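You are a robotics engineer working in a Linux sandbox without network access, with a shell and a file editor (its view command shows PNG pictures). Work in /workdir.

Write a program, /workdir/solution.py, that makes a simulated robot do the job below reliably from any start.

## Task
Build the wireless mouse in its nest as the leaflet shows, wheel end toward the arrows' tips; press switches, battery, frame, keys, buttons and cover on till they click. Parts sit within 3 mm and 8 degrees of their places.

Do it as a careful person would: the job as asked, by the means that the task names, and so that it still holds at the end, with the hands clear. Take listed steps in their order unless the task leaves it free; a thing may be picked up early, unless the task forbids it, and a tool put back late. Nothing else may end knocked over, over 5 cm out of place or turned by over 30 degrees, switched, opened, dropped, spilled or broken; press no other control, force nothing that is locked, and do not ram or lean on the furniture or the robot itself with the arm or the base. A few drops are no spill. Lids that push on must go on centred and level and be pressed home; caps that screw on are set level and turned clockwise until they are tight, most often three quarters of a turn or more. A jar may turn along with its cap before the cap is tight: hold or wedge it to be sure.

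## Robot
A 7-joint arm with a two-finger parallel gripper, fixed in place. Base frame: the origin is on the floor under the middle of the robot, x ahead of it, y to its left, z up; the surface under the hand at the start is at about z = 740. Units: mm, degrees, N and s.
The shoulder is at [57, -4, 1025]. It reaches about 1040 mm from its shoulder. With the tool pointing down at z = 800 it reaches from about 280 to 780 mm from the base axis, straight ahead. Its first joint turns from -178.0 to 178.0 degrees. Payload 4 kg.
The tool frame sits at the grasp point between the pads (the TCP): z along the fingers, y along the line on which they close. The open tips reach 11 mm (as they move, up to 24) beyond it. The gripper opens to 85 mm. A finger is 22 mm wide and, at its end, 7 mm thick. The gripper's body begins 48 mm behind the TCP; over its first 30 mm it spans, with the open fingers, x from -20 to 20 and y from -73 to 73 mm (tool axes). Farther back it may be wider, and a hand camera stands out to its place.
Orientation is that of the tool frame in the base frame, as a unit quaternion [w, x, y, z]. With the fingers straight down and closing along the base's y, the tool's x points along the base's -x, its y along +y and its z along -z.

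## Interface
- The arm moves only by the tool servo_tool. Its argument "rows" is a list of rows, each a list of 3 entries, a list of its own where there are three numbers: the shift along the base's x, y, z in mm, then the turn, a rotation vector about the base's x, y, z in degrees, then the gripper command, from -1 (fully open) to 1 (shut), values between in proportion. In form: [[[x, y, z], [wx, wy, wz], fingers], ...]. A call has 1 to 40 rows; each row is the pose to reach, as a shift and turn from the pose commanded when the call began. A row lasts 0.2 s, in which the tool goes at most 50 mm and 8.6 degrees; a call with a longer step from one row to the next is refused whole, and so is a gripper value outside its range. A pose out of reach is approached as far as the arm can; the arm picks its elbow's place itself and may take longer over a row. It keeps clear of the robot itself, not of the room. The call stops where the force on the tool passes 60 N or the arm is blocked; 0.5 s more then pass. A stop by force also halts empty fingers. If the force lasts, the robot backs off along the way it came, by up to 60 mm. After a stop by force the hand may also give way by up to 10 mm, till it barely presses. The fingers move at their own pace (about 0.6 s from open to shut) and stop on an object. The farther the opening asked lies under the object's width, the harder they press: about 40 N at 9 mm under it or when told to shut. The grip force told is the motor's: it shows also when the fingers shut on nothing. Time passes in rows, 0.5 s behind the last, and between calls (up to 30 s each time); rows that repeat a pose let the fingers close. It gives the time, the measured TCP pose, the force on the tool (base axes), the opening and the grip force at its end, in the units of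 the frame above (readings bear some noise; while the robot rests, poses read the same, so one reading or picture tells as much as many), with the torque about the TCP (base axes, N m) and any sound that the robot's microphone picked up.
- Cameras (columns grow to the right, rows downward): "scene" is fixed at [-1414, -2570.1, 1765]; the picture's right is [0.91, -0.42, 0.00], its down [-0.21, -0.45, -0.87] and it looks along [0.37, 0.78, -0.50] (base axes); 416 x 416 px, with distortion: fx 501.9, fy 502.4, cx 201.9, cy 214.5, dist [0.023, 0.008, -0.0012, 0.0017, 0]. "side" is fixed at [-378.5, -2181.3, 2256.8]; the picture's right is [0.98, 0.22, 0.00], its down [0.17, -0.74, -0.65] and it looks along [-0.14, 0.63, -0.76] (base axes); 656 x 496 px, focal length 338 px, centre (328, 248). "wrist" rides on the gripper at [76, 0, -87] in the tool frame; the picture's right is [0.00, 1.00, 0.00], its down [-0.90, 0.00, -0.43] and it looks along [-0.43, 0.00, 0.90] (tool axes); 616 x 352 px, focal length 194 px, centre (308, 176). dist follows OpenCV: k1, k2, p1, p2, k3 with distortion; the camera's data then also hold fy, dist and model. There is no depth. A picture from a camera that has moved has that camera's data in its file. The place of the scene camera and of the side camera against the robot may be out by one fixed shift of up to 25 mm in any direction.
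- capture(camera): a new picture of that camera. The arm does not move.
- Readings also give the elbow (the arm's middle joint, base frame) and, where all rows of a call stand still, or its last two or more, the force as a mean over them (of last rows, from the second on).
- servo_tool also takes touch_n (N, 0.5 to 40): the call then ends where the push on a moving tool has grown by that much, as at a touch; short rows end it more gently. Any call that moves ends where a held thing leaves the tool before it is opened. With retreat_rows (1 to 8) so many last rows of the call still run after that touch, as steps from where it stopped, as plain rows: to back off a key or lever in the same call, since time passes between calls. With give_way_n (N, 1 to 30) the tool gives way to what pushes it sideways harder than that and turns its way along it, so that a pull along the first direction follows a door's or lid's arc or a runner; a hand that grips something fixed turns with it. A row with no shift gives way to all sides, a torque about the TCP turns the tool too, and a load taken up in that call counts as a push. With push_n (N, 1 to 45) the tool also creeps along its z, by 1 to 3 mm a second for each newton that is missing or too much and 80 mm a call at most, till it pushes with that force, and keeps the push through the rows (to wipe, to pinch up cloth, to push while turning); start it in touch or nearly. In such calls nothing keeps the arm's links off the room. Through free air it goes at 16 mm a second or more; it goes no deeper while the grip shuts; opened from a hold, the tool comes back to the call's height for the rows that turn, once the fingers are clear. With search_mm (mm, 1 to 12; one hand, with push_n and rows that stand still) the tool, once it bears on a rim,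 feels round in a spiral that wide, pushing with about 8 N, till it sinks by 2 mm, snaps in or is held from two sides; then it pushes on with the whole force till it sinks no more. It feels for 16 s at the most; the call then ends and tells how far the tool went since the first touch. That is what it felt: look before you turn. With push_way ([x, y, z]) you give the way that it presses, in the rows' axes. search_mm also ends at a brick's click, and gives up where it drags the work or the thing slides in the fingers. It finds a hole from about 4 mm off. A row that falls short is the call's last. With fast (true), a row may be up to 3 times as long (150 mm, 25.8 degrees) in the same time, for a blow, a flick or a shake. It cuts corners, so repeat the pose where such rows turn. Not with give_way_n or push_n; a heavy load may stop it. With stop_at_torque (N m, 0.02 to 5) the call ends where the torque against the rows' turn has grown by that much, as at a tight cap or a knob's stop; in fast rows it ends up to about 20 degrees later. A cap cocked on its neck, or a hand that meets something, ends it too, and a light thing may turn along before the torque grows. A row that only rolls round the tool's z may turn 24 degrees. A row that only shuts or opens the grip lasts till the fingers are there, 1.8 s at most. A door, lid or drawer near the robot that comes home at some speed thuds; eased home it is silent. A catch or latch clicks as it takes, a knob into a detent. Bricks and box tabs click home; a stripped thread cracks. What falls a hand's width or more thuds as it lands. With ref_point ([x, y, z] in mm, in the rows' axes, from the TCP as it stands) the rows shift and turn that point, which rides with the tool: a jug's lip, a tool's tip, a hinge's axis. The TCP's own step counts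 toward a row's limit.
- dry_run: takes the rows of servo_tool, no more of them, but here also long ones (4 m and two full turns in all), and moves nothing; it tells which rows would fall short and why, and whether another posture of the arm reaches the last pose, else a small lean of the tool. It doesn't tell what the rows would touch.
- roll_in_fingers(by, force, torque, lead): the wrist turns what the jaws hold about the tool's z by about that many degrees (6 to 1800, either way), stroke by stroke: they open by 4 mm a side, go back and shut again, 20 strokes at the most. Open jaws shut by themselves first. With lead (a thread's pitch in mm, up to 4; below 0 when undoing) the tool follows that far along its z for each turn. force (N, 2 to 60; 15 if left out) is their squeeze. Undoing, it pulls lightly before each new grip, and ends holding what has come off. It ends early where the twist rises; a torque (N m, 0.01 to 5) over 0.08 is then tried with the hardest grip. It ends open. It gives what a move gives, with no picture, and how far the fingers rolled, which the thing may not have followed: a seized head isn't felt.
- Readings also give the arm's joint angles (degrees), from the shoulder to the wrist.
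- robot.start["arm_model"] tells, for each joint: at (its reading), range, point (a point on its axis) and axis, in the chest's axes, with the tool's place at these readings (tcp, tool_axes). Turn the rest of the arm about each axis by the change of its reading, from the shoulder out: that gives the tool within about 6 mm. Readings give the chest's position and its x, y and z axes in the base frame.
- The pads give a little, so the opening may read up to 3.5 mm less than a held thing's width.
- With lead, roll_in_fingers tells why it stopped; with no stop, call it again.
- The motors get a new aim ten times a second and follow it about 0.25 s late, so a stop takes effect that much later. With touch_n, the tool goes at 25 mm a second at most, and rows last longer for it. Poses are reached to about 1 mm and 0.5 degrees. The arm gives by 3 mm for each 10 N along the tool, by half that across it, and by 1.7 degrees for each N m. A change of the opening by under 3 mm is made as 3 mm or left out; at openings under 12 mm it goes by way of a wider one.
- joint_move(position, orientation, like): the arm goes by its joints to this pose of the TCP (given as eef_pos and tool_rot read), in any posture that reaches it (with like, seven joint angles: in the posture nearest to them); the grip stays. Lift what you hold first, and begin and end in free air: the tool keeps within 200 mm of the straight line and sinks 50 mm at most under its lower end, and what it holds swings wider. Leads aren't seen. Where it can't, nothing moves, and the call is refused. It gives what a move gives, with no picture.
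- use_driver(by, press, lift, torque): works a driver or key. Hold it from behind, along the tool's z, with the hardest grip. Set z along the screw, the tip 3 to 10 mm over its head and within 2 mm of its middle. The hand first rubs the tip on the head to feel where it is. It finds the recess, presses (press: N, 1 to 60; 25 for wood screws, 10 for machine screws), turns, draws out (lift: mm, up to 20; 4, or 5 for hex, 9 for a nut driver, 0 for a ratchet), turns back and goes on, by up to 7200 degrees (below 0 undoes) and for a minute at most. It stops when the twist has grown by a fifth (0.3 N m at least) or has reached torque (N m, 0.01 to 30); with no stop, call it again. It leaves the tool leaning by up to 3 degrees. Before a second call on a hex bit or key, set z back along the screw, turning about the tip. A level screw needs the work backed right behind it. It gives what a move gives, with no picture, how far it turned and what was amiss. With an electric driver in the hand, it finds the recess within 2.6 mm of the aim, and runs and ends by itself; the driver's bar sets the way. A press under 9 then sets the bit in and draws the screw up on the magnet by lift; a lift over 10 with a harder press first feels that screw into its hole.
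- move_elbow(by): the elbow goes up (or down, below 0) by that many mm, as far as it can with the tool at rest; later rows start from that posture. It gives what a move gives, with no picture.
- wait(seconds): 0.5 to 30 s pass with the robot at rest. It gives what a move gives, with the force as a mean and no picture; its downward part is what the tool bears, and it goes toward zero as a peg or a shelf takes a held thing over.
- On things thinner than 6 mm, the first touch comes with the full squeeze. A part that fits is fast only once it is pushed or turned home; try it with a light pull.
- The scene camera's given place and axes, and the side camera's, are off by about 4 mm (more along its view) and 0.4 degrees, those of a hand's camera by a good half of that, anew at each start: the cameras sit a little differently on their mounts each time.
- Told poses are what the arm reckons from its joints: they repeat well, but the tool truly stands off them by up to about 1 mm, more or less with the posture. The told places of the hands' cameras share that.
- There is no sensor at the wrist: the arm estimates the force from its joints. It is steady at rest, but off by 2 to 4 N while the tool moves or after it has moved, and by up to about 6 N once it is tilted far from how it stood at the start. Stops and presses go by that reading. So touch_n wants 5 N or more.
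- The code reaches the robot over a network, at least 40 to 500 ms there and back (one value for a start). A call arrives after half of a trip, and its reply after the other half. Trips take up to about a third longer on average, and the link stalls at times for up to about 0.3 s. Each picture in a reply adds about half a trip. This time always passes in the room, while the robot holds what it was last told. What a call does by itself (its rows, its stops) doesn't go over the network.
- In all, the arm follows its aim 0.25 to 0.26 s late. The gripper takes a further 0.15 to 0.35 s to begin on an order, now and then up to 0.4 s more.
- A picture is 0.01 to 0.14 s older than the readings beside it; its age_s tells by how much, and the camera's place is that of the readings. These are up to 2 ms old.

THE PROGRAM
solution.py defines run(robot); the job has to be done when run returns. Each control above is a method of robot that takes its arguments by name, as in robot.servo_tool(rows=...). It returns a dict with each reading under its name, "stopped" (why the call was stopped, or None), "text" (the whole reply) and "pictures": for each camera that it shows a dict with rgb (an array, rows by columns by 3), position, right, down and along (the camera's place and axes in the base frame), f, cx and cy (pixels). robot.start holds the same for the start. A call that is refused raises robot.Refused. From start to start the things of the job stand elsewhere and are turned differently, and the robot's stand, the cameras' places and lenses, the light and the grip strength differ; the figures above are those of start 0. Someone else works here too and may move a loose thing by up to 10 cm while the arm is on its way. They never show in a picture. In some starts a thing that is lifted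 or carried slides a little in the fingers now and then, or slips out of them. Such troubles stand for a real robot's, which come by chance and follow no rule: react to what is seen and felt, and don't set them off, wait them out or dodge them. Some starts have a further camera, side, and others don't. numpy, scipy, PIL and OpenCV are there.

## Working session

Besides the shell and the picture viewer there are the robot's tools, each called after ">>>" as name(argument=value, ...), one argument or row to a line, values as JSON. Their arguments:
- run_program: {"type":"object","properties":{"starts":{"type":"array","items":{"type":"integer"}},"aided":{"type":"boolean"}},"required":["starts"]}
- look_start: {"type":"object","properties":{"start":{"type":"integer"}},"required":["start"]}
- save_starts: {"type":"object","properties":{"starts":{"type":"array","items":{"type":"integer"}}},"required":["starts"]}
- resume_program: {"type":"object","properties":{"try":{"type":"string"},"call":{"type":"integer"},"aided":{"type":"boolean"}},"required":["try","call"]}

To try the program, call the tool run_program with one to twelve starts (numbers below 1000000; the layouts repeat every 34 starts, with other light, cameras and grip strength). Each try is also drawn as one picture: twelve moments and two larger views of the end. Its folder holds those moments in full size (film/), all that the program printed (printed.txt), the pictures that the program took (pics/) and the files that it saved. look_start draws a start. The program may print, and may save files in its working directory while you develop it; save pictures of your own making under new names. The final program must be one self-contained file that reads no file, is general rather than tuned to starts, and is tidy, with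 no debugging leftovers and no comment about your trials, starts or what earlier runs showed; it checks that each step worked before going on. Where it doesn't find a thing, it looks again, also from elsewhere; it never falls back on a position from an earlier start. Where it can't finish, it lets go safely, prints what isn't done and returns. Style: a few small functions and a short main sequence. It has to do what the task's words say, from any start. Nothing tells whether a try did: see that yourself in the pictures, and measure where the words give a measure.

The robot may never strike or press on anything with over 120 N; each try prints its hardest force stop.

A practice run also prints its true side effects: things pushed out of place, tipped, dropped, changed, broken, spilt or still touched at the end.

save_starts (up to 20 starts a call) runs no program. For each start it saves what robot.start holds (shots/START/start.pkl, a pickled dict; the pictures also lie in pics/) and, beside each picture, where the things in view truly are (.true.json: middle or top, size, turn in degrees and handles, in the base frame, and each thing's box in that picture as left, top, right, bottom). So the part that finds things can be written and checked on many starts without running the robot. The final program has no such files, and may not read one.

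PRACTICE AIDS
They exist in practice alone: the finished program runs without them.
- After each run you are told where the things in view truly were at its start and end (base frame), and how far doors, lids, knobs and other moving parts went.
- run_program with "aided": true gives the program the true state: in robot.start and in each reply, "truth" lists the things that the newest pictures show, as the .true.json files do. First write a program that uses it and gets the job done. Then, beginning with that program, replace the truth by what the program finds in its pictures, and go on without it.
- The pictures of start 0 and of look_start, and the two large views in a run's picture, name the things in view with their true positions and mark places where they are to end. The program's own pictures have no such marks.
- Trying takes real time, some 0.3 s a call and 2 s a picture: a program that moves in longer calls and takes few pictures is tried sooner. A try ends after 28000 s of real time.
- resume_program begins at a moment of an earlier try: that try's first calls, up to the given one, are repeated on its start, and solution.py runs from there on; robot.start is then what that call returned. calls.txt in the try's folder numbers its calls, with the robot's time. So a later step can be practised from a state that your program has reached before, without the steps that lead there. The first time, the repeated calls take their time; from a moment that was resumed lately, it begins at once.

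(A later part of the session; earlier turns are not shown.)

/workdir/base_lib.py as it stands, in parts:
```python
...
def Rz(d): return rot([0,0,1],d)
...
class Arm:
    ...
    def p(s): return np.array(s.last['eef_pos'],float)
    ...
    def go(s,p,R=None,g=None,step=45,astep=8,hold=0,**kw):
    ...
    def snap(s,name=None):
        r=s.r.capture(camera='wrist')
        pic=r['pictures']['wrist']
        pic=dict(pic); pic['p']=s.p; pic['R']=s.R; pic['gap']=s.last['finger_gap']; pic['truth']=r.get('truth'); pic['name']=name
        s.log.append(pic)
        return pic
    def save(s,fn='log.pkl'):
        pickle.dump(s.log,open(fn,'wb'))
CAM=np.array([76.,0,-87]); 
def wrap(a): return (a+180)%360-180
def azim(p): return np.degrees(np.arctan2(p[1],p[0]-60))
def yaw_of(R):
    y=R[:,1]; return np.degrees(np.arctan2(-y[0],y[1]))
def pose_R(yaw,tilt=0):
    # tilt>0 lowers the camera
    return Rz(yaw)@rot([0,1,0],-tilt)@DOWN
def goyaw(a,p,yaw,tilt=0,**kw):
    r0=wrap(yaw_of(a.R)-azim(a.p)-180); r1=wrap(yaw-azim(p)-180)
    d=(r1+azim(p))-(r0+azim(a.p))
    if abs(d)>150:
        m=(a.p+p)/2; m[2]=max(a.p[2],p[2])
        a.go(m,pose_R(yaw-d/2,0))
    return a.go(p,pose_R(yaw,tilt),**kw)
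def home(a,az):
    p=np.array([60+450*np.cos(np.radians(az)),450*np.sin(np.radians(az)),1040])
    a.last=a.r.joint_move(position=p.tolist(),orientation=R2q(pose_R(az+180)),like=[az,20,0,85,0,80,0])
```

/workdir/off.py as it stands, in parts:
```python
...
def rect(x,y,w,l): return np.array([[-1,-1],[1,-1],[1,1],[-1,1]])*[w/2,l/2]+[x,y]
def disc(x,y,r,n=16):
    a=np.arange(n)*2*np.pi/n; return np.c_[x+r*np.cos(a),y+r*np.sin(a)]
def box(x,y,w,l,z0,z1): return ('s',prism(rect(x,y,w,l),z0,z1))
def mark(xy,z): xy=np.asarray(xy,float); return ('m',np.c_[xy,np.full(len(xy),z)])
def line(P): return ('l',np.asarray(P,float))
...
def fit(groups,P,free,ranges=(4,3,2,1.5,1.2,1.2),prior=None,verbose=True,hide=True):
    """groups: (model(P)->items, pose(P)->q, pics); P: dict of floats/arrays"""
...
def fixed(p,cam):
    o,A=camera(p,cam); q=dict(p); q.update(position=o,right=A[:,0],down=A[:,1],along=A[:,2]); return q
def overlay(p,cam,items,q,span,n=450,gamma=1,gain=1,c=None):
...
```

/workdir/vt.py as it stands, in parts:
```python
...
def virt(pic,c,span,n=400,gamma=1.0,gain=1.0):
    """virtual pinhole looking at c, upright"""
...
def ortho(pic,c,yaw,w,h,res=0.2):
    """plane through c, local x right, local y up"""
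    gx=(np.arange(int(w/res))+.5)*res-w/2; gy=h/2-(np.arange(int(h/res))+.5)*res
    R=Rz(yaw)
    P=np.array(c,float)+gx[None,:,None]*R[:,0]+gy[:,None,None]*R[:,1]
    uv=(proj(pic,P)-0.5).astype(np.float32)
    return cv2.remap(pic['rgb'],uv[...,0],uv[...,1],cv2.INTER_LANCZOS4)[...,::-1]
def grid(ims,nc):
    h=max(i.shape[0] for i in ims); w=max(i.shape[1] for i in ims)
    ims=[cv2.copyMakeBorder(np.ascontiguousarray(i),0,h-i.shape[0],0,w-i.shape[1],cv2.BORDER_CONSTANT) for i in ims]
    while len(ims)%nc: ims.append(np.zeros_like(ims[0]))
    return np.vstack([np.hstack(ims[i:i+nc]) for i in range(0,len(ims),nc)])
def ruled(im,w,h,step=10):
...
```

View /workdir/v/a.png

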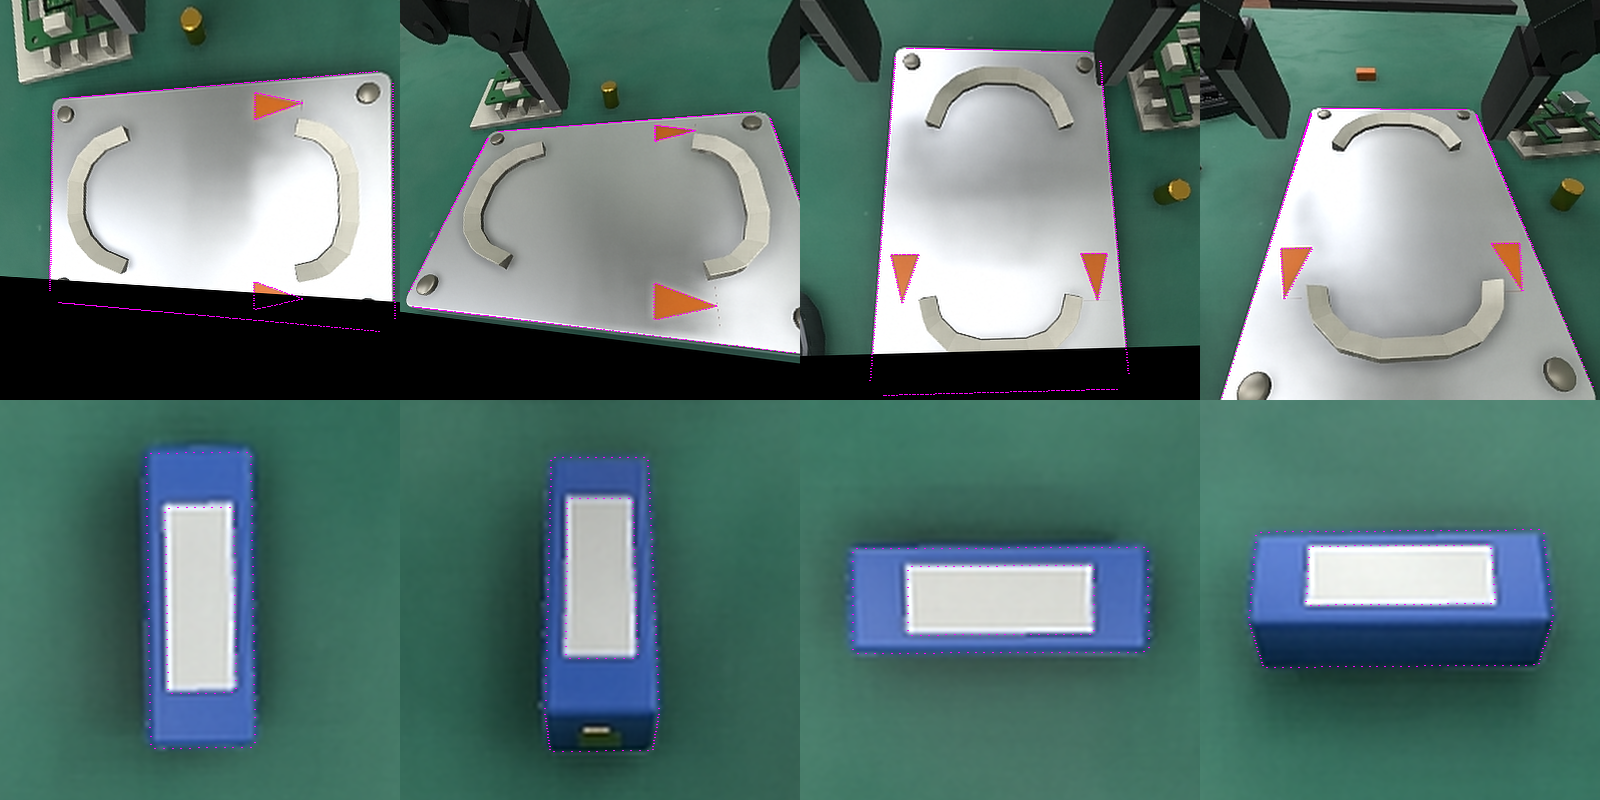

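```bash
cd /workdir; python3 - <<'E'
from off import *
L=pickle.load(open('runs/006_start5/log.pkl','rb')); P=pickle.load(open('P5.pkl','rb'))
S=lambda n:[fixed(p,P['cam']) for p in L if p['name']==n]
def gam(im,g,k): return (np.clip(k*(im/255.)**g,0,1)*255).astype(np.uint8)
def avg(n,c,yaw,w,h,res,idx):
    a=np.stack([ortho(S(n)[i],c,yaw,w,h,res) for i in idx]).astype(float); m=(a.sum(3,keepdims=True)>0)
    return ((a*m).sum(0)/np.maximum(m.sum(0),1)).astype(np.uint8)
ims=[ruled(gam(avg('bottom',(400.8,-113,747),117,64,120,0.12,(0,4)),.7,2),64,120,5),
ruled(gam(avg('frame',(628.8,-75,754),-91,64,120,0.12,(0,4)),1.2,1.6),64,120,5),
ruled(gam(avg('board',(467.8,129,754.5),-83,50,60,0.07,(0,2,4,6)),.8,1.1),50,60,5)]
cv2.imwrite('v/a.png',np.hstack([cv2.copyMakeBorder(i,0,1000-i.shape[0],0,0,0) for i in ims]))
E
```

```text
(no output)
```

View /workdir/v/a.png

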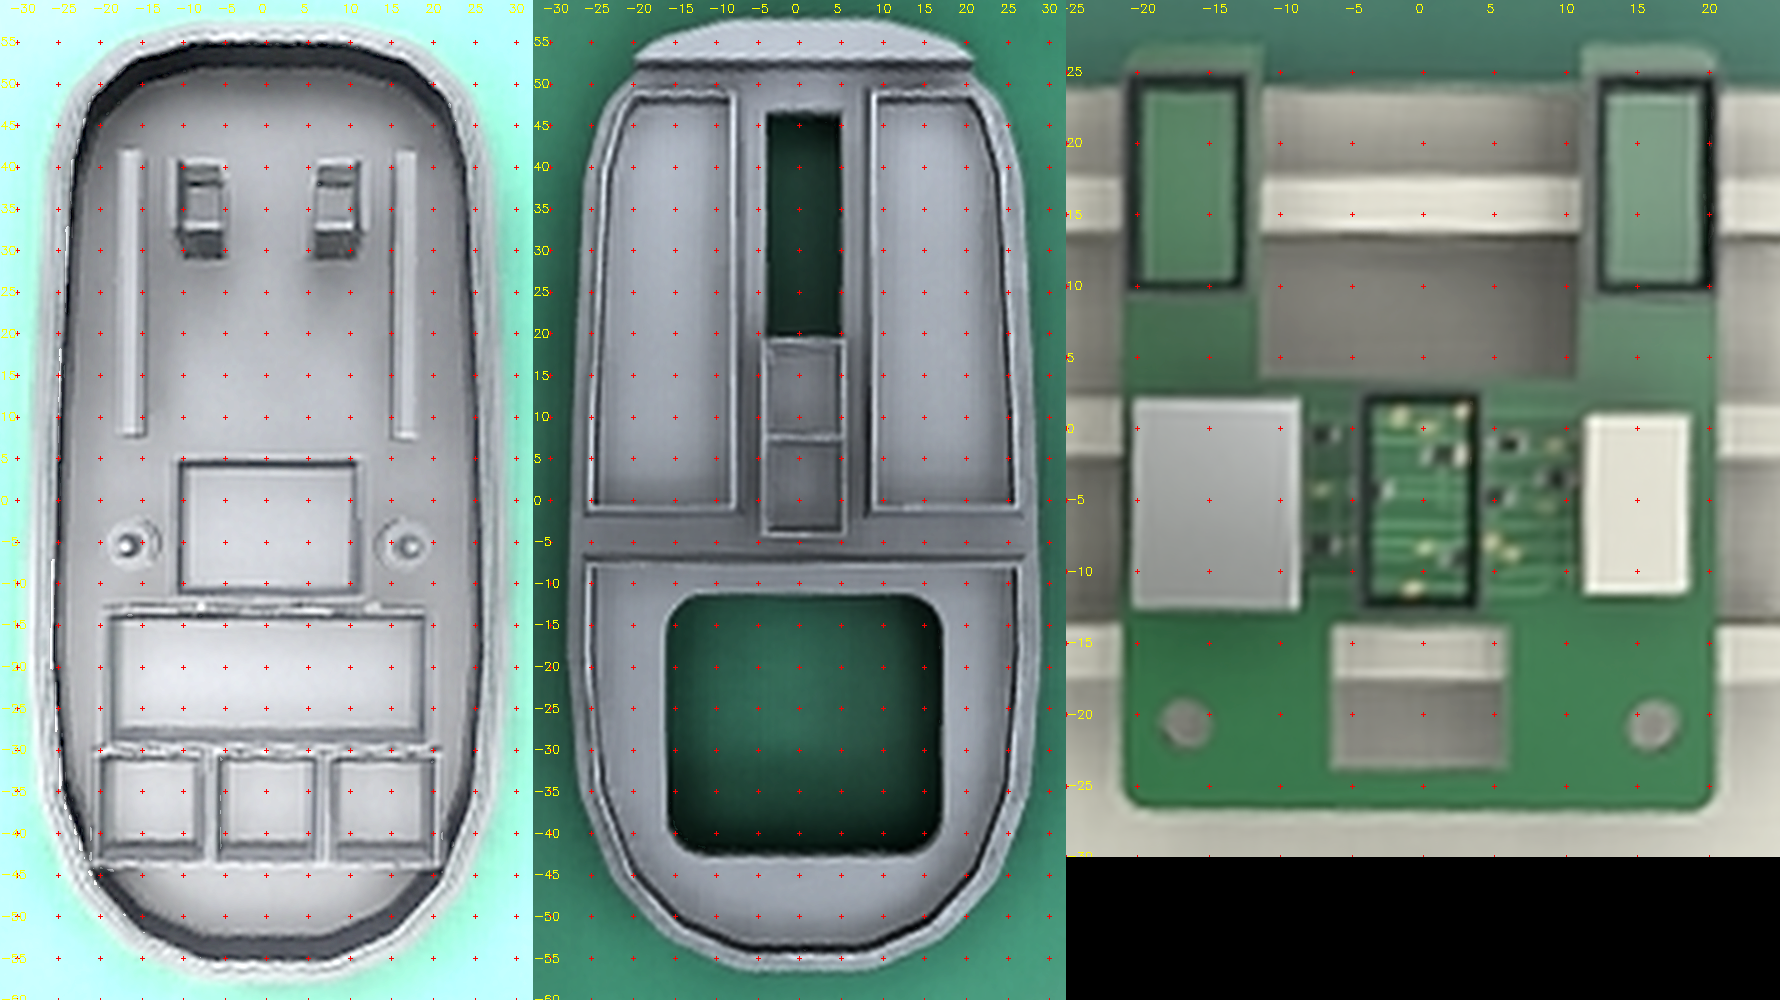

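```bash
cd /workdir; cat base_lib.py > solution.py; cat >> solution.py <<'E'
import sys
def run(robot):
    f=open('out.txt','w')
    def P(*x): print(*x,file=f,flush=True)
    a=Arm(robot); home(a,30)
    c=np.array([400.,440,0]); psi=azim(c)+180
    a.go(c+[0,0,790],pose_R(psi),hold=1)
    P('rest readings')
    for k in range(3):
        r=robot.wait(seconds=0.5); P(r['eef_pos'],r['tool_rot'],r['wrist_force'],r['joint angles'])
    r=robot.capture(camera='wrist'); P(list(r),r.get('eef_pos'),r['pictures']['wrist']['position'])
    P('small steps')
    for d in [(0,0,0),(0,0,0),(.3,0,0),(.3,0,0),(.3,0,0),(.3,0,0),(-.3,0,0),(-.3,0,0),(-.3,0,0),(-.3,0,0),(0,1,0),(0,-1,0),(0,0,1),(0,0,-1),(0,5,0),(0,-5,0)]:
        a.last=robot.servo_tool(rows=[[list(d),[0,0,0],-1]]); r=robot.capture(camera='wrist')
        P(d,a.last['eef_pos'],r.get('eef_pos'),r['pictures']['wrist']['position'],r['pictures']['wrist']['along'],a.last['wrist_force'],a.last['clock'])
    P('tips')
    for g in [-1,-.7,-.4,-.1,.2,.5,.7,.8,.9,1]:
        a.go(c+[0,0,772],pose_R(psi),g=g,hold=3); a.snap('finger'); gap=a.last['finger_gap']
        r=a.go(c+[0,0,745],step=1.5,touch_n=6); P(g,gap,r['finger_gap'],r['eef_pos'],r['wrist_force'],r['stopped'],r['clock'])
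        r=robot.wait(seconds=0.5); P('    ',r['eef_pos'],r['wrist_force'])
        a.last=robot.servo_tool(rows=[[[0,0,5],[0,0,0],g]]); P('    up5',a.last['eef_pos'],a.last['wrist_force'])
    P(a.last['text'])
    for tilt in [30,40,45,50,55,-45,-55,-65]:
        a.go(c+[0,0,830],pose_R(psi),g=.5); 
        try:
            r=a.go(c+[0,0,830],pose_R(psi,tilt),hold=1); P(tilt,r['eef_pos'],r['joint angles'],r['stopped'],r['wrist_force'])
            a.go(c+[0,0,800],touch_n=8)
            r=a.go(c+[0,0,750],step=1.5,touch_n=6); P('   touch',r['eef_pos'],r['wrist_force'],r['moment'],r['stopped']); a.snap('tilt')
            a.go(c+[0,0,830])
        except robot.Refused as e: P(tilt,e)
    a.go(c+[0,0,830],pose_R(psi)); a.save()
E
```

```text
(no output)
```

>>> run_program(
  starts=[5],
)

```text
start 5: the program ran to its end; ended at 201 s after 137 calls; force stops 0; side effects: none; picture: runs/007_start5/film.png
truly, at the start (base frame, mm): mouse bottom middle [400.0, -112.0, 749.0], turned 117.0 degrees; mouse board middle [467.0, 130.0, 757.0], turned -83.0 degrees; scroll wheel middle [603.0, 294.0, 758.0], turned -25.0 degrees; brass weight middle [530.0, 111.0, 747.0], turned -101.0 degrees; brass weight middle [614.0, -159.0, 747.0], turned 99.0 degrees; brass weight middle [538.0, -251.0, 747.0], turned -130.0 degrees; micro switch middle [404.0, 232.0, 743.0], turned -62.0 degrees; micro switch middle [505.0, -81.0, 743.0], turned 71.0 degrees; battery pack middle [524.0, -303.0, 746.0], turned 108.0 degrees; mouse frame middle [628.0, -74.0, 748.0], turned -91.0 degrees; speed key middle [393.0, 9.0, 743.0], turned -106.0 degrees; speed key middle [528.0, -176.0, 743.0], turned -104.0 degrees; left mouse button middle [434.0, -349.0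, 748.0], turned 81.0 degrees; right mouse button middle [634.0, -264.0, 748.0], turned -146.0 degrees; palm cover middle [294.0, -221.0, 748.0], turned -48.0 degrees; trackball board middle [544.0, -385.0, 757.0], turned -90.0 degrees
truly, at the end (base frame, mm): mouse bottom middle [400.0, -112.0, 749.0], turned 117.0 degrees; mouse board middle [467.0, 130.0, 757.0], turned -83.0 degrees; scroll wheel middle [603.0, 294.0, 758.0], turned -25.0 degrees; brass weight middle [530.0, 111.0, 747.0], turned -101.0 degrees; mouse frame middle [628.0, -74.0, 748.0], turned -91.0 degrees; left mouse button middle [434.0, -349.0, 748.0], turned 81.0 degrees; right mouse button middle [634.0, -264.0, 748.0], turned -146.0 degrees; wheel stand middle [604.0, 294.0, 750.0], turned -115.0 degrees; board rest middle [459.0, 129.0, 746.0], turned -83.0 degrees
2: the force on the tool changed by as much as was asked; the commanded pose now lies on the row's line, as far along as the tool got
STOPPED stopped in row 10: the force on the tool changed by as much as was asked; the commanded pose now lies on the row's line, as far along as the tool got
STOPPED stopped in row 10: the force on the tool changed by as much as was asked; the commanded pose now lies on the row's line, as far along as the tool got
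STOPPED stopped in row 10: the force on the tool changed by as much as was asked; the commanded pose now lies on the row's line, as far along as the tool got
STOPPED stopped in row 9: the force on the tool changed by as much as was asked; the commanded pose now lies on the row's line, as far along as the tool got
STOPPED stopped in row 9: the force on the tool changed by as much as was asked; the commanded pose now lies on the row's line, as far along as the tool got
STOPPED stopped in row 9: the force on the tool changed by as much as was asked; the commanded pose now lies on the row's line, as far along as the tool got
STOPPED stopped in row 9: the force on the tool changed by as much as was asked; the commanded pose now lies on the row's line, as far along as the tool got
STOPPED stopped in row 26: the force on the tool changed by as much as was asked; the commanded pose now lies on the row's line, as far along as the tool got
STOPPED stopped in row 26: the force on the tool changed by as much as was asked; the commanded pose now lies on the row's line, as far along as the tool got
STOPPED stopped in row 26: the force on the tool changed by as much as was asked; the commanded pose now lies on the row's line, as far along as the tool got
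STOPPED stopped in row 27: the force on the tool changed by as much as was asked; the commanded pose now lies on the row's line, as far along as the tool got
STOPPED stopped in row 26: the force on the tool changed by as much as was asked; the commanded pose now lies on the row's line, as far along as the tool got
STOPPED stopped in row 26: the force on the tool changed by as much as was asked; the commanded pose now lies on the row's line, as far along as the tool got
STOPPED stopped in row 29: the force on the tool changed by as much as was asked; the commanded pose now lies on the row's line, as far along as the tool got
STOPPED stopped in row 30: the force on the tool changed by as much as was asked; the commanded pose now lies on the row's line, as far along as the tool got
```

```bash
cd /workdir; cat $(ls -d runs/*_start5 | tail -1)/out.txt
```

```text
rest readings
[399.6, 439.6, 790.0] [0.0, 0.898, 0.441, -0.001] [-0.6, 1.2, -0.3] [49.9, 48.9, -3.9, 81.5, 3.6, 49.8, -2.5]
[399.6, 439.6, 790.0] [0.0, 0.898, 0.441, -0.001] [-0.5, 1.1, -0.3] [49.9, 48.9, -3.9, 81.5, 3.6, 49.8, -2.5]
[399.6, 439.6, 790.0] [0.0, 0.898, 0.441, -0.001] [-0.5, 1.2, -0.2] [49.9, 48.9, -3.9, 81.5, 3.6, 49.8, -2.5]
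['stopped', 'text', 'taken', 'pictures'] None [447.1 498.6 876.9]
small steps
(0, 0, 0) [399.6, 439.6, 790.0] None [447.1 498.5 876.9] [-0.2665 -0.3397 -0.9019] [-0.6, 1.2, -0.2] 14.5
(0, 0, 0) [399.6, 439.6, 790.0] None [447.1 498.6 876.9] [-0.2666 -0.3397 -0.9019] [-0.6, 1.1, -0.3] 15.4
(0.3, 0, 0) [399.6, 439.6, 790.0] None [447.1 498.6 876.9] [-0.2666 -0.3397 -0.9019] [-0.5, 1.2, -0.3] 16.5
(0.3, 0, 0) [400.7, 439.8, 789.7] None [447.7 498.8 876.8] [-0.2669 -0.3401 -0.9017] [-1.0, 0.6, -0.6] 17.5
(0.3, 0, 0) [400.4, 440.1, 790.1] None [447.6 498.9 877.2] [-0.2664 -0.3398 -0.902 ] [-0.8, 0.7, -0.5] 18.4
(0.3, 0, 0) [401.5, 439.7, 790.0] None [448.8 498.3 877.2] [-0.2664 -0.3393 -0.9022] [-1.4, 1.0, -0.4] 19.4
(-0.3, 0, 0) [401.3, 439.7, 789.9] None [448.7 498.4 877.1] [-0.2664 -0.3395 -0.9021] [-1.5, 1.0, -0.5] 20.3
(-0.3, 0, 0) [400.3, 440.1, 790.1] None [447.8 499.  877.4] [-0.2663 -0.3398 -0.902 ] [-0.7, 1.0, -0.4] 21.3
(-0.3, 0, 0) [400.5, 440.0, 790.1] None [447.9 499.  877.4] [-0.2663 -0.3398 -0.902 ] [-0.7, 1.0, -0.4] 22.3
(-0.3, 0, 0) [400.5, 440.0, 790.1] None [447.9 499.  877.4] [-0.2664 -0.3398 -0.902 ] [-0.7, 1.0, -0.5] 23.4
(0, 1, 0) [399.6, 440.7, 790.1] None [446.9 499.3 877.2] [-0.2666 -0.34   -0.9019] [-0.8, 0.7, -0.6] 24.4
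(0, -1, 0) [399.7, 440.6, 790.2] None [447.1 499.3 877.3] [-0.2666 -0.3398 -0.9019] [-0.8, 0.7, -0.7] 25.3
(0, 0, 1) [400.7, 440.1, 791.1] None [448.2 498.8 878.4] [-0.2663 -0.3395 -0.9021] [-0.2, 0.2, -0.8] 26.3
(0, 0, -1) [400.3, 439.6, 789.8] None [447.8 498.7 876.9] [-0.2663 -0.3398 -0.902 ] [0.3, 0.0, 0.0] 27.2
(0, 5, 0) [399.9, 445.0, 790.0] None [447.3 503.9 877. ] [-0.2666 -0.3403 -0.9017] [0.1, 0.2, 0.1] 28.2
(0, -5, 0) [399.6, 439.9, 789.5] None [447.1 498.5 876.7] [-0.267  -0.3393 -0.902 ] [-0.2, 1.7, -1.0] 29.2
tips
-1 85.1 85.1 [400.1, 440.0, 751.2] [1.1, -0.4, 0.6] stopped in row 18: the force on the tool changed by as much as was asked; the commanded pose now lies on the row's line, as far along as the tool got 35.1
     [399.9, 440.3, 751.2] [0.7, 0.0, 0.3]
    up5 [399.7, 439.6, 755.7] [-0.6, 2.3, 0.6]
-0.7 72.3 72.3 [400.8, 440.0, 755.8] [-0.1, 1.5, 0.6] stopped in row 16: the force on the tool changed by as much as was asked; the commanded pose now lies on the row's line, as far along as the tool got 42.3
     [400.7, 440.1, 755.8] [-0.2, 1.2, 0.3]
    up5 [400.2, 440.1, 760.6] [-1.6, 1.0, -0.9]
-0.4 59.2 59.2 [400.3, 439.8, 759.4] [-1.4, -0.4, 0.3] stopped in row 12: the force on the tool changed by as much as was asked; the commanded pose now lies on the row's line, as far along as the tool got 48.8
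     [400.3, 439.9, 759.4] [-1.3, -0.3, -0.1]
    up5 [400.2, 439.7, 763.9] [-2.1, -0.8, -1.1]
-0.1 47.4 47.4 [400.1, 440.1, 761.6] [-2.4, 0.1, -0.8] stopped in row 10: the force on the tool changed by as much as was asked; the commanded pose now lies on the row's line, as far along as the tool got 55.0
     [400.1, 440.2, 761.7] [-2.4, 0.2, -1.3]
    up5 [400.0, 439.5, 766.7] [-1.1, 1.3, -2.1]
0.2 34.6 34.6 [399.8, 440.4, 763.3] [-0.8, -0.8, -0.1] stopped in row 10: the force on the tool changed by as much as was asked; the commanded pose now lies on the row's line, as far along as the tool got 61.0
     [399.9, 440.7, 763.3] [-0.7, -0.4, -0.6]
    up5 [399.6, 440.6, 768.0] [-0.1, 1.0, -0.6]
0.5 21.1 21.1 [400.4, 439.6, 764.2] [0.1, 0.4, 0.2] stopped in row 10: the force on the tool changed by as much as was asked; the commanded pose now lies on the row's line, as far along as the tool got 67.1
     [400.5, 439.9, 764.2] [0.5, 0.8, -0.5]
    up5 [400.8, 440.2, 769.3] [0.0, 0.2, 0.2]
0.7 12.5 12.5 [399.8, 439.9, 764.5] [-0.6, -0.2, 1.5] stopped in row 9: the force on the tool changed by as much as was asked; the commanded pose now lies on the row's line, as far along as the tool got 73.0
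     [400.0, 440.2, 764.5] [-0.2, 0.2, 1.0]
    up5 [399.7, 440.0, 769.3] [-0.2, -0.3, 1.3]
0.8 8.3 8.3 [400.2, 439.9, 764.7] [-0.4, 0.2, 2.0] stopped in row 9: the force on the tool changed by as much as was asked; the commanded pose now lies on the row's line, as far along as the tool got 79.1
     [400.3, 440.1, 764.7] [-0.3, 0.6, 1.5]
    up5 [399.9, 439.6, 769.1] [-0.1, -0.1, 0.4]
0.9 3.2 3.2 [400.5, 440.1, 764.5] [-0.9, 0.0, 1.1] stopped in row 9: the force on the tool changed by as much as was asked; the commanded pose now lies on the row's line, as far along as the tool got 85.0
     [400.6, 440.1, 764.5] [-0.7, 0.0, 0.4]
    up5 [399.9, 439.7, 769.3] [-1.6, -0.2, -0.7]
1 0.0 0.0 [400.3, 440.4, 764.1] [-0.4, 0.6, -0.3] stopped in row 9: the force on the tool changed by as much as was asked; the commanded pose now lies on the row's line, as far along as the tool got 90.8
     [400.6, 440.6, 764.1] [0.0, 0.9, -0.9]
    up5 [400.3, 440.7, 769.6] [-1.0, 1.1, -0.7]
clock: 92.8
eef_pos: [400.3, 440.7, 769.6]
tool_rot: [0.0, 0.898, 0.439, 0.0]
wrist_force: [-1.0, 1.1, -0.7]
moment: [-0.2, -0.27, -0.05]
finger_gap: 0.0
grasp_force: 21.1
joint angles: [49.9, 50.8, -4.1, 81.8, 4.3, 47.6, -3.4]
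elbow: [273.9, 246.0, 1291.2]
joints allow a turn about the tool's z of: [210.0, -220.0]
chest position: [-0.1, 0.1, 1024.8]
chest axes: [[1.0, 0.0, 0.0], [0.0, 1.0, 0.0], [0.0, 0.0, 1.0]]
30 [400.0, 439.8, 829.9] [51.6, 72.2, -3.3, 28.0, 3.0, 109.6, -0.8] None [-2.7, -0.2, -1.8]
   touch [400.3, 440.4, 766.8] [-0.5, -1.5, -1.3] [-0.09, 0.17, -0.04] stopped in row 26: the force on the tool changed by as much as was asked; the commanded pose now lies on the row's line, as far along as the tool got
40 [399.9, 438.9, 829.5] [51.6, 76.9, -3.3, 18.9, 2.8, 117.0, -0.4] None [-1.4, -0.2, 0.1]
   touch [399.9, 440.3, 766.6] [-2.6, -2.3, -0.6] [-0.02, -0.16, 0.0] stopped in row 26: the force on the tool changed by as much as was asked; the commanded pose now lies on the row's line, as far along as the tool got
45 [401.7, 440.1, 832.1] [53.2, 76.4, 9.0, 19.0, -8.1, 117.1, 1.8] None [-1.0, -1.7, -1.1]
   touch [400.1, 439.5, 766.5] [-2.0, -1.2, -0.2] [-0.06, -0.2, 0.08] stopped in row 26: the force on the tool changed by as much as was asked; the commanded pose now lies on the row's line, as far along as the tool got
50 [399.4, 437.8, 829.2] [52.3, 76.4, -0.1, 19.8, 0.7, 116.5, 0.3] None [-0.4, -2.3, -2.4]
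   touch [400.1, 440.3, 766.5] [-4.3, -0.4, -1.2] [-0.32, -0.27, 0.24] stopped in row 27: the force on the tool changed by as much as was asked; the commanded pose now lies on the row's line, as far along as the tool got
55 [399.3, 439.5, 829.0] [52.1, 77.3, -0.6, 17.8, 0.5, 117.8, -0.1] None [-3.1, -0.8, -1.4]
   touch [400.2, 440.0, 766.4] [-2.3, -0.3, -0.3] [-0.21, -0.16, 0.17] stopped in row 26: the force on the tool changed by as much as was asked; the commanded pose now lies on the row's line, as far along as the tool got
-45 [399.7, 440.2, 830.0] [54.2, 38.4, 2.6, 127.6, 2.2, -30.9, -2.9] None [-1.4, 3.8, -2.6]
   touch [400.1, 439.9, 765.0] [-0.6, 2.5, -1.1] [-0.31, -0.11, -0.06] stopped in row 26: the force on the tool changed by as much as was asked; the commanded pose now lies on the row's line, as far along as the tool got
-55 [399.5, 440.1, 828.8] [54.0, 45.3, 2.4, 134.2, 1.3, -54.6, -2.3] None [2.9, 3.2, -1.6]
   touch [399.7, 440.1, 762.8] [2.0, 3.1, -0.5] [-0.14, -0.02, 0.0] stopped in row 29: the force on the tool changed by as much as was asked; the commanded pose now lies on the row's line, as far along as the tool got
-65 [399.5, 439.3, 830.0] [54.8, 55.0, 3.8, 138.0, 1.3, -78.2, -3.1] None [-0.3, 4.3, -0.9]
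   touch [400.3, 440.3, 760.2] [0.2, 3.0, -0.2] [0.03, -0.2, -0.24] stopped in row 30: the force on the tool changed by as much as was asked; the commanded pose now lies on the row's line, as far along as the tool got
```

```bash
cd /workdir
cat base_lib.py > solution.py; cat >> solution.py <<'E'
OBJ=[('palm',294,-221,-48),('left',434,-349,81),('right',634,-264,-146),('key',528,-176,-104),('bottom',400,-112,117),('frame',628,-74,-91),('switch',505,-81,71),('nest',535,29,-90),('board',467,130,-83),('lens',405,308,80),('wheel',603,294,-25)]
def run(robot):
    import builtins
    f=open('out.txt','w')
    def P(*x): f.write(' '.join(map(str,x))+'\n'); f.flush()
    globals()['print']=lambda *x:None
    a=Arm(robot); home(a,30)
    c=np.array([400.,440,0]); psi=azim(c)+180+115
    goyaw(a,c+[0,0,830],psi)
    for tilt in [45,55]:
        r=a.go(c+[0,0,830],pose_R(psi,tilt),hold=1); P(tilt,r['eef_pos'],r['joint angles'],np.degrees(np.arccos(-a.R[2,2])))
        r=a.go(c+[0,0,750],step=2.5,touch_n=6); P('   touch',r['eef_pos'],np.degrees(np.arccos(-a.R[2,2])),a.snap('probe')['position'])
        a.go(c+[0,0,830])
    low=a.log[-1]['position'][2]-740
    a.go(c+[0,0,850],pose_R(psi))
    for name,x,y,yaw in OBJ:
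        c=np.array([x,y,748.])
        ys=sorted([yaw+k*90 for k in range(4)],key=lambda v:wrap(v-azim(c)-180))
        if wrap(yaw_of(a.R)-azim(a.p)-180)>0: ys=ys[::-1]
        for psi in ys:
            rel=abs(wrap(psi-azim(c)-180))
            if rel>172: continue
            fw=Rz(psi)@np.array([1.,0,0])
            tilt=48 if rel>60 else 30
            R=pose_R(psi,tilt); off=R@CAM
            back=(70 if name not in('bottom','frame','nest') else 85)
            if tilt==30: back-=10
            p=c-fw*back-off; p[2]=max(778,762+low-off[2])+(12 if name=='wheel' else 0)
            cam=p+off
            if (max(p[0],cam[0]+50)>670 and p[1]>-300) or p[0]>720: continue
            goyaw(a,p+[0,0,70],psi,0); a.go(p+[0,0,70],R)
            if abs(np.degrees(np.arccos(-a.R[2,2]))-tilt)<3:
                a.go(p,R,touch_n=8); a.snap(name); a.go(p+[0,0,70])
            a.go(p+[0,0,70],pose_R(psi))
        a.save()
E
```

```text
(no output)
```

>>> run_program(
  starts=[5],
  aided=true,
)

```text
start 5: the program ran to its end; ended at 410 s after 204 calls; force stops 0; side effects: none; picture: runs/008_start5/film.png
truly, at the start (base frame, mm): mouse bottom middle [400.0, -112.0, 749.0], turned 117.0 degrees; mouse board middle [467.0, 130.0, 757.0], turned -83.0 degrees; scroll wheel middle [603.0, 294.0, 758.0], turned -25.0 degrees; brass weight middle [530.0, 111.0, 747.0], turned -101.0 degrees; brass weight middle [614.0, -159.0, 747.0], turned 99.0 degrees; brass weight middle [538.0, -251.0, 747.0], turned -130.0 degrees; micro switch middle [404.0, 232.0, 743.0], turned -62.0 degrees; micro switch middle [505.0, -81.0, 743.0], turned 71.0 degrees; battery pack middle [524.0, -303.0, 746.0], turned 108.0 degrees; mouse frame middle [628.0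, -74.0, 748.0], turned -91.0 degrees; speed key middle [393.0, 9.0, 743.0], turned -106.0 degrees; speed key middle [528.0, -176.0, 743.0], turned -104.0 degrees; left mouse button middle [434.0, -349.0, 748.0], turned 81.0 degrees; right mouse button middle [634.0, -264.0, 748.0], turned -146.0 degrees; palm cover middle [294.0, -221.0, 748.0], turned -48.0 degrees; trackball board middle [544.0, -385.0, 757.0], turned -90.0 degrees
truly, at the end (base frame, mm): mouse bottom middle [400.0, -112.0, 749.0], turned 117.0 degrees; sensor lens middle [405.0, 308.0, 746.0], turned 80.0 degrees; scroll wheel middle [603.0, 294.0, 758.0], turned -25.0 degrees; mouse frame middle [628.0, -74.0, 748.0], turned -91.0 degrees; left mouse button middle [434.0, -349.0, 748.0], turned 81.0 degrees; right mouse button middle [634.0, -264.0, 748.0], turned -146.0 degrees; wheel stand middle [604.0, 294.0, 750.0], turned -115.0 degrees; board rest middle [459.0, 129.0, 746.0], turned -83.0 degrees; stock pack middle [947.0, 323.0, 815.0], turned -91.0 degrees; stock pack middle [945.0, 321.0, 765.0], turned -89.0 degrees; stock pack middle [945.0, 440.0, 815.0], turned -89.0 degrees; stock pack middle [942.0, 438.0, 765.0], turned -91.0 degrees; mouse leaflet middle [819.0, -5.0, 873.0], turned -95.0 degrees; stock pack middle [944.0, 562.0, 815.0], turned -90.0 degrees; stock pack middle [943.0, 562.0, 765.0], turned -88.0 degrees
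```

```bash
cd /workdir; D=$(ls -d runs/*_start5 | tail -1); cat $D/out.txt; python3 - $D <<'E'
from off import *
import sys
L=pickle.load(open(sys.argv[1]+'/log.pkl','rb')); P=pickle.load(open('P5.pkl','rb'))
from collections import Counter
print(Counter(p['name'] for p in L))
def V(n,c,span,px,g=1,gain=1,cr=.25): return [virt(fixed(p,P['cam']),c,span,px,g,gain)[int(px*cr):int(px*(1-cr))] for p in L if p['name']==n]
cv2.imwrite('v/a.png',grid(V('left',(434.8,-350,748),72,450,.8)+V('right',(634.8,-265,748),72,450,.8)+V('palm',(294.8,-222,748),72,450,.8)+V('board',(467.8,129,755),72,450,.8)+V('wheel',(603.8,293,757),72,450,.7)+V('lens',(405.8,307,746),40,450,.8),4))
cv2.imwrite('v/b.png',grid(V('bottom',(400.8,-113,748),125,900,.55,1.5,.3)+V('frame',(628.8,-75,748),125,900,.7,1.3,.3),2))
E
```

```text
45 [400.5, 439.7, 830.3] [76.6, 48.9, 2.0, 94.5, 59.2, 53.5, 47.7] 45.23195248568559
   touch [399.9, 440.6, 755.4] 45.23195248568559 [288.3 465.  763.1]
55 [399.5, 440.5, 830.5] [83.1, 53.4, 6.0, 94.9, 64.8, 58.0, 38.6] 54.986122952944115
   touch [400.0, 440.6, 762.1] 54.46009319362803 [289.  464.3 751. ]
Counter({'left': 4, 'bottom': 4, 'switch': 4, 'board': 4, 'lens': 4, 'palm': 3, 'key': 3, 'nest': 3, 'probe': 2, 'wheel': 2, 'right': 1})
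```

View /workdir/v/a.png

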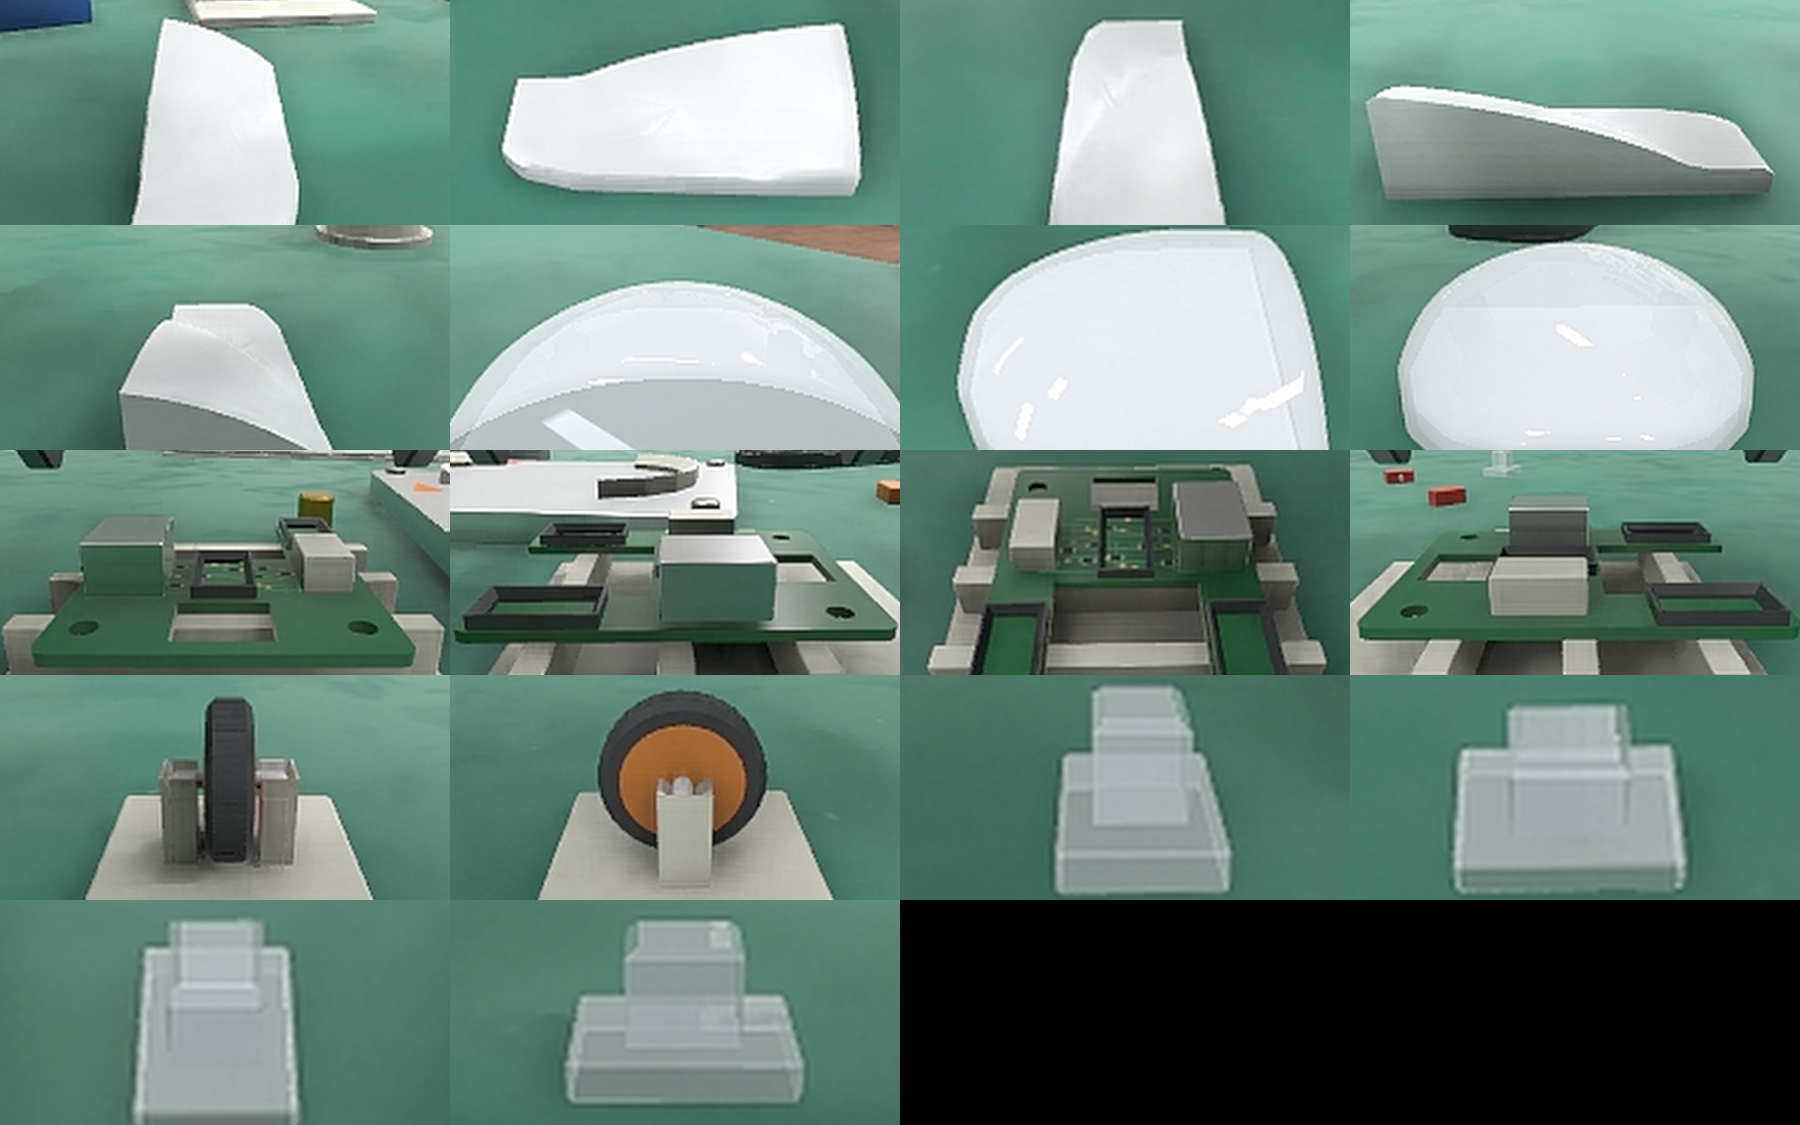

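View /workdir/v/b.png

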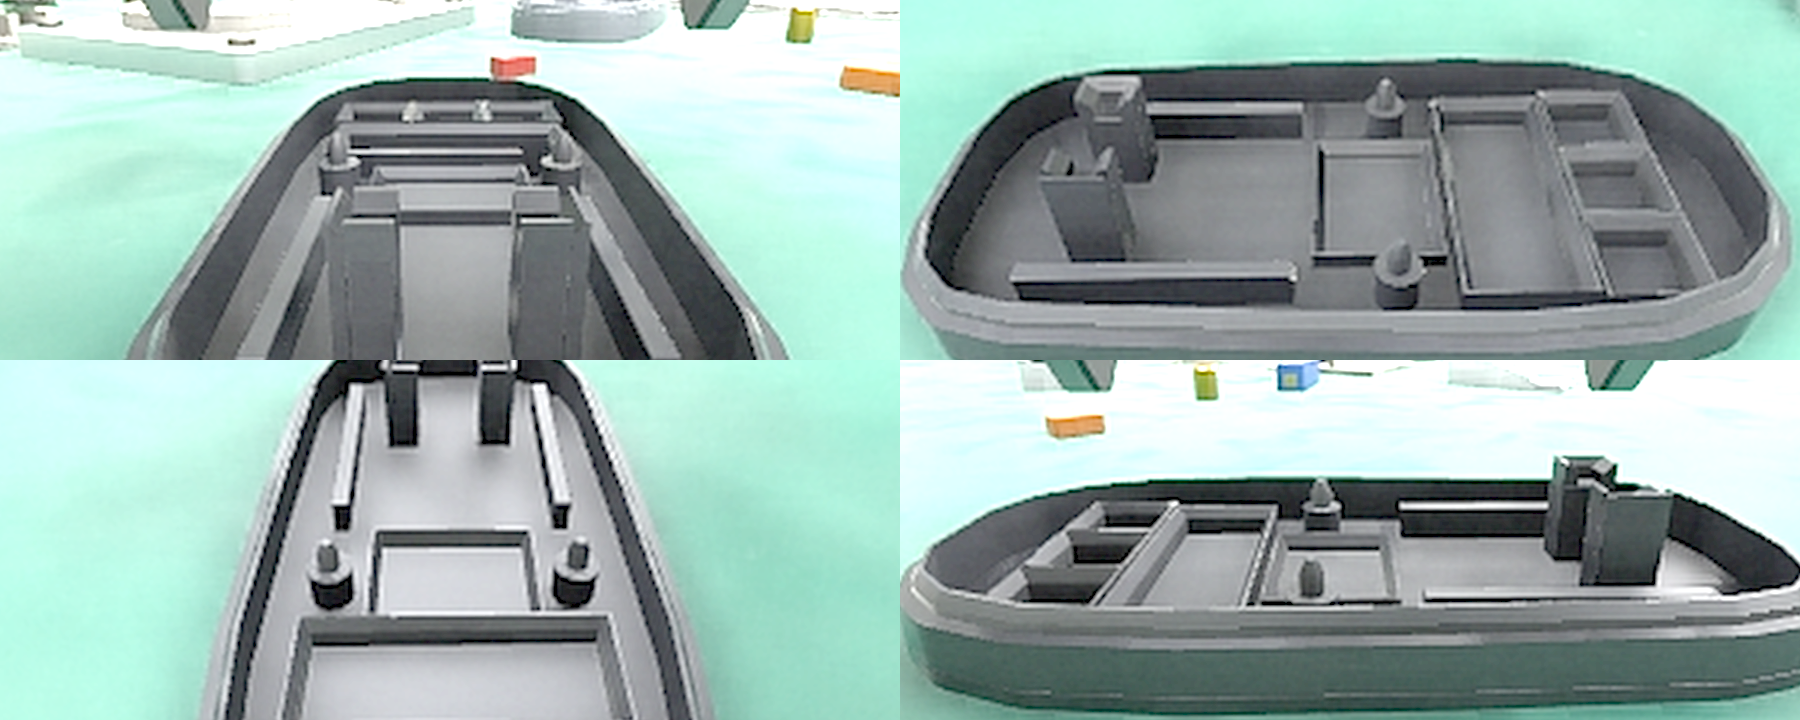

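```bash
cd /workdir
cat > m2.py <<'E'
from off import *
L=pickle.load(open('runs/006_start5/log.pkl','rb'))+pickle.load(open('runs/008_start5/log.pkl','rb'))
S=lambda n:[p for p in L if p['name']==n]
P=pickle.load(open('P5.pkl','rb'))
def nest(P):
    w,l=P['plate']; ax,a0,a1,aw=P['arrow']
    it=[line([[s*w/2,-l/2+5,0],[s*w/2,l/2-5,0]]) for s in(-1,1)]+[line([[-w/2+5,s*l/2,0],[w/2-5,s*l/2,0]]) for s in(-1,1)]
    return it+[mark([[s*ax-aw,a0],[s*ax+aw,a0],[s*ax,a1]],0) for s in(-1,1)]
def bat(P): return [('h',box(0,0,*P['bat'][:2],0,P['bat'][2])[1]),mark(rect(0,0,*P['label']),P['bat'][2])]
def board(P):
    w,y0,y1,yn,xn,t=P['pcb']
    it=[line([[-xn,y1,t],[-xn,yn,t],[xn,yn,t],[xn,y1,t]]),('o',box(0,(y0+yn)/2,2*w,yn-y0,0,t)[1]),line([[-w+2,y0,t],[w-2,y0,t]]),line([[-w+2,y0,0],[w-2,y0,0]])]
    it+=[line([[s*w,y0+2,z],[s*w,y1-2,z]]) for s in(-1,1) for z in(0,t)]+[line([[s*xn,y1,t],[s*(w-2),y1,t]]) for s in(-1,1)]
    it+=[box(*P['shield'][:4],t,P['shield'][4]),box(*P['chip'][:4],t,P['chip'][4]),mark(rect(0,*P['win']),t)]
    it+=[mark(disc(s*P['hole'][0],*P['hole'][1:],8),t) for s in(-1,1)]
    sx,sy,my,a,b,a2,b2,h=P['sock']
    for x,y in((sx,sy),(-sx,sy),(0,my)): it+=[('h',box(x,y,a2,b2,t,h)[1])]
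    return it
P.update(pcb=[21,-27,27,3.5,11.5,1.6],shield=[-14.4,-5.2,11.5,14,8.8],chip=[15,-5.2,7.3,12.3,6.3],win=[-19,12.2,10.2],hole=[16.5,-20.8,1.8],sock=[16.5,17,-5,6.4,13.2,8.8,15.6,4],pq=[467.7,129,752.6,-83])
G=[(nest,lambda P:P['nq'],S('nest')),(bat,lambda P:P['bq'],S('battery')),(board,lambda P:P['pq'],S('board'))]
if __name__=='__main__':
    fit(G,P,['cam','nq','bq','pq'],ranges=(4,3,2),verbose=False)
    per=fit(G,P,['cam','nq','bq','pq','plate','arrow','bat','label','pcb','shield','chip','win','hole','sock'],ranges=(3,2,1.5,1.5,1.2,1.2))
    for p,e,n,w in per[::2]: print(p['name'],np.linalg.lstsq(n*np.sqrt(w)[:,None],e*np.sqrt(w),rcond=None)[0],end=' ')
    cv2.imwrite('v/a.png',grid([overlay(p,P['cam'],board(P),P['pq'],64,450) for p in S('board')[4:]],4))
    pickle.dump(P,open('P5b.pkl','wb'))
E
python3 m2.py
```

```text
n 7926 mad 0.24
   cam [0.87,0.17,1.27,0.25,0.28,0.25]
   nq [534.65, 28.61,750.3 ,-90.  ]
   bq [ 524.57,-304.11, 740.89, 108.3 ]
   pq [467.92,129.21,752.49,-82.85]
   plate [103.11,154.94]
   arrow [40.98,24.04,44.08, 5.95]
   bat [35.14,12.61,12.28]
   label [22.12, 8.13]
   pcb [ 20.96,-26.97, 26.77,  3.39, 11.2 ,  1.55]
   shield [-13.44, -4.98, 10.8 , 13.76,  9.21]
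   chip [14.57,-5.07, 6.85,11.96, 6.76]
   win [-18.94, 12.36, 10.07]
   hole [ 16.34,-20.89,  1.83]
   sock [16.37,16.93,-4.99, 6.4 ,13.2 , 8.25,15.07, 3.67]
nest [-0.36  0.56] nest [ 0.15 -0.04] nest [-0.13  0.13] nest [0.06 0.04] nest [-0.08  0.06] battery [-0.12 -0.02] battery [0.03 0.09] battery [-0.07  0.01] battery [-0.19 -0.09] board [0.01 0.09] board [0.17 0.01] board [0.1  0.05] board [ 0.13 -0.05] board [-0.12 -0.  ] board [ 0.2 -0. ] 
```

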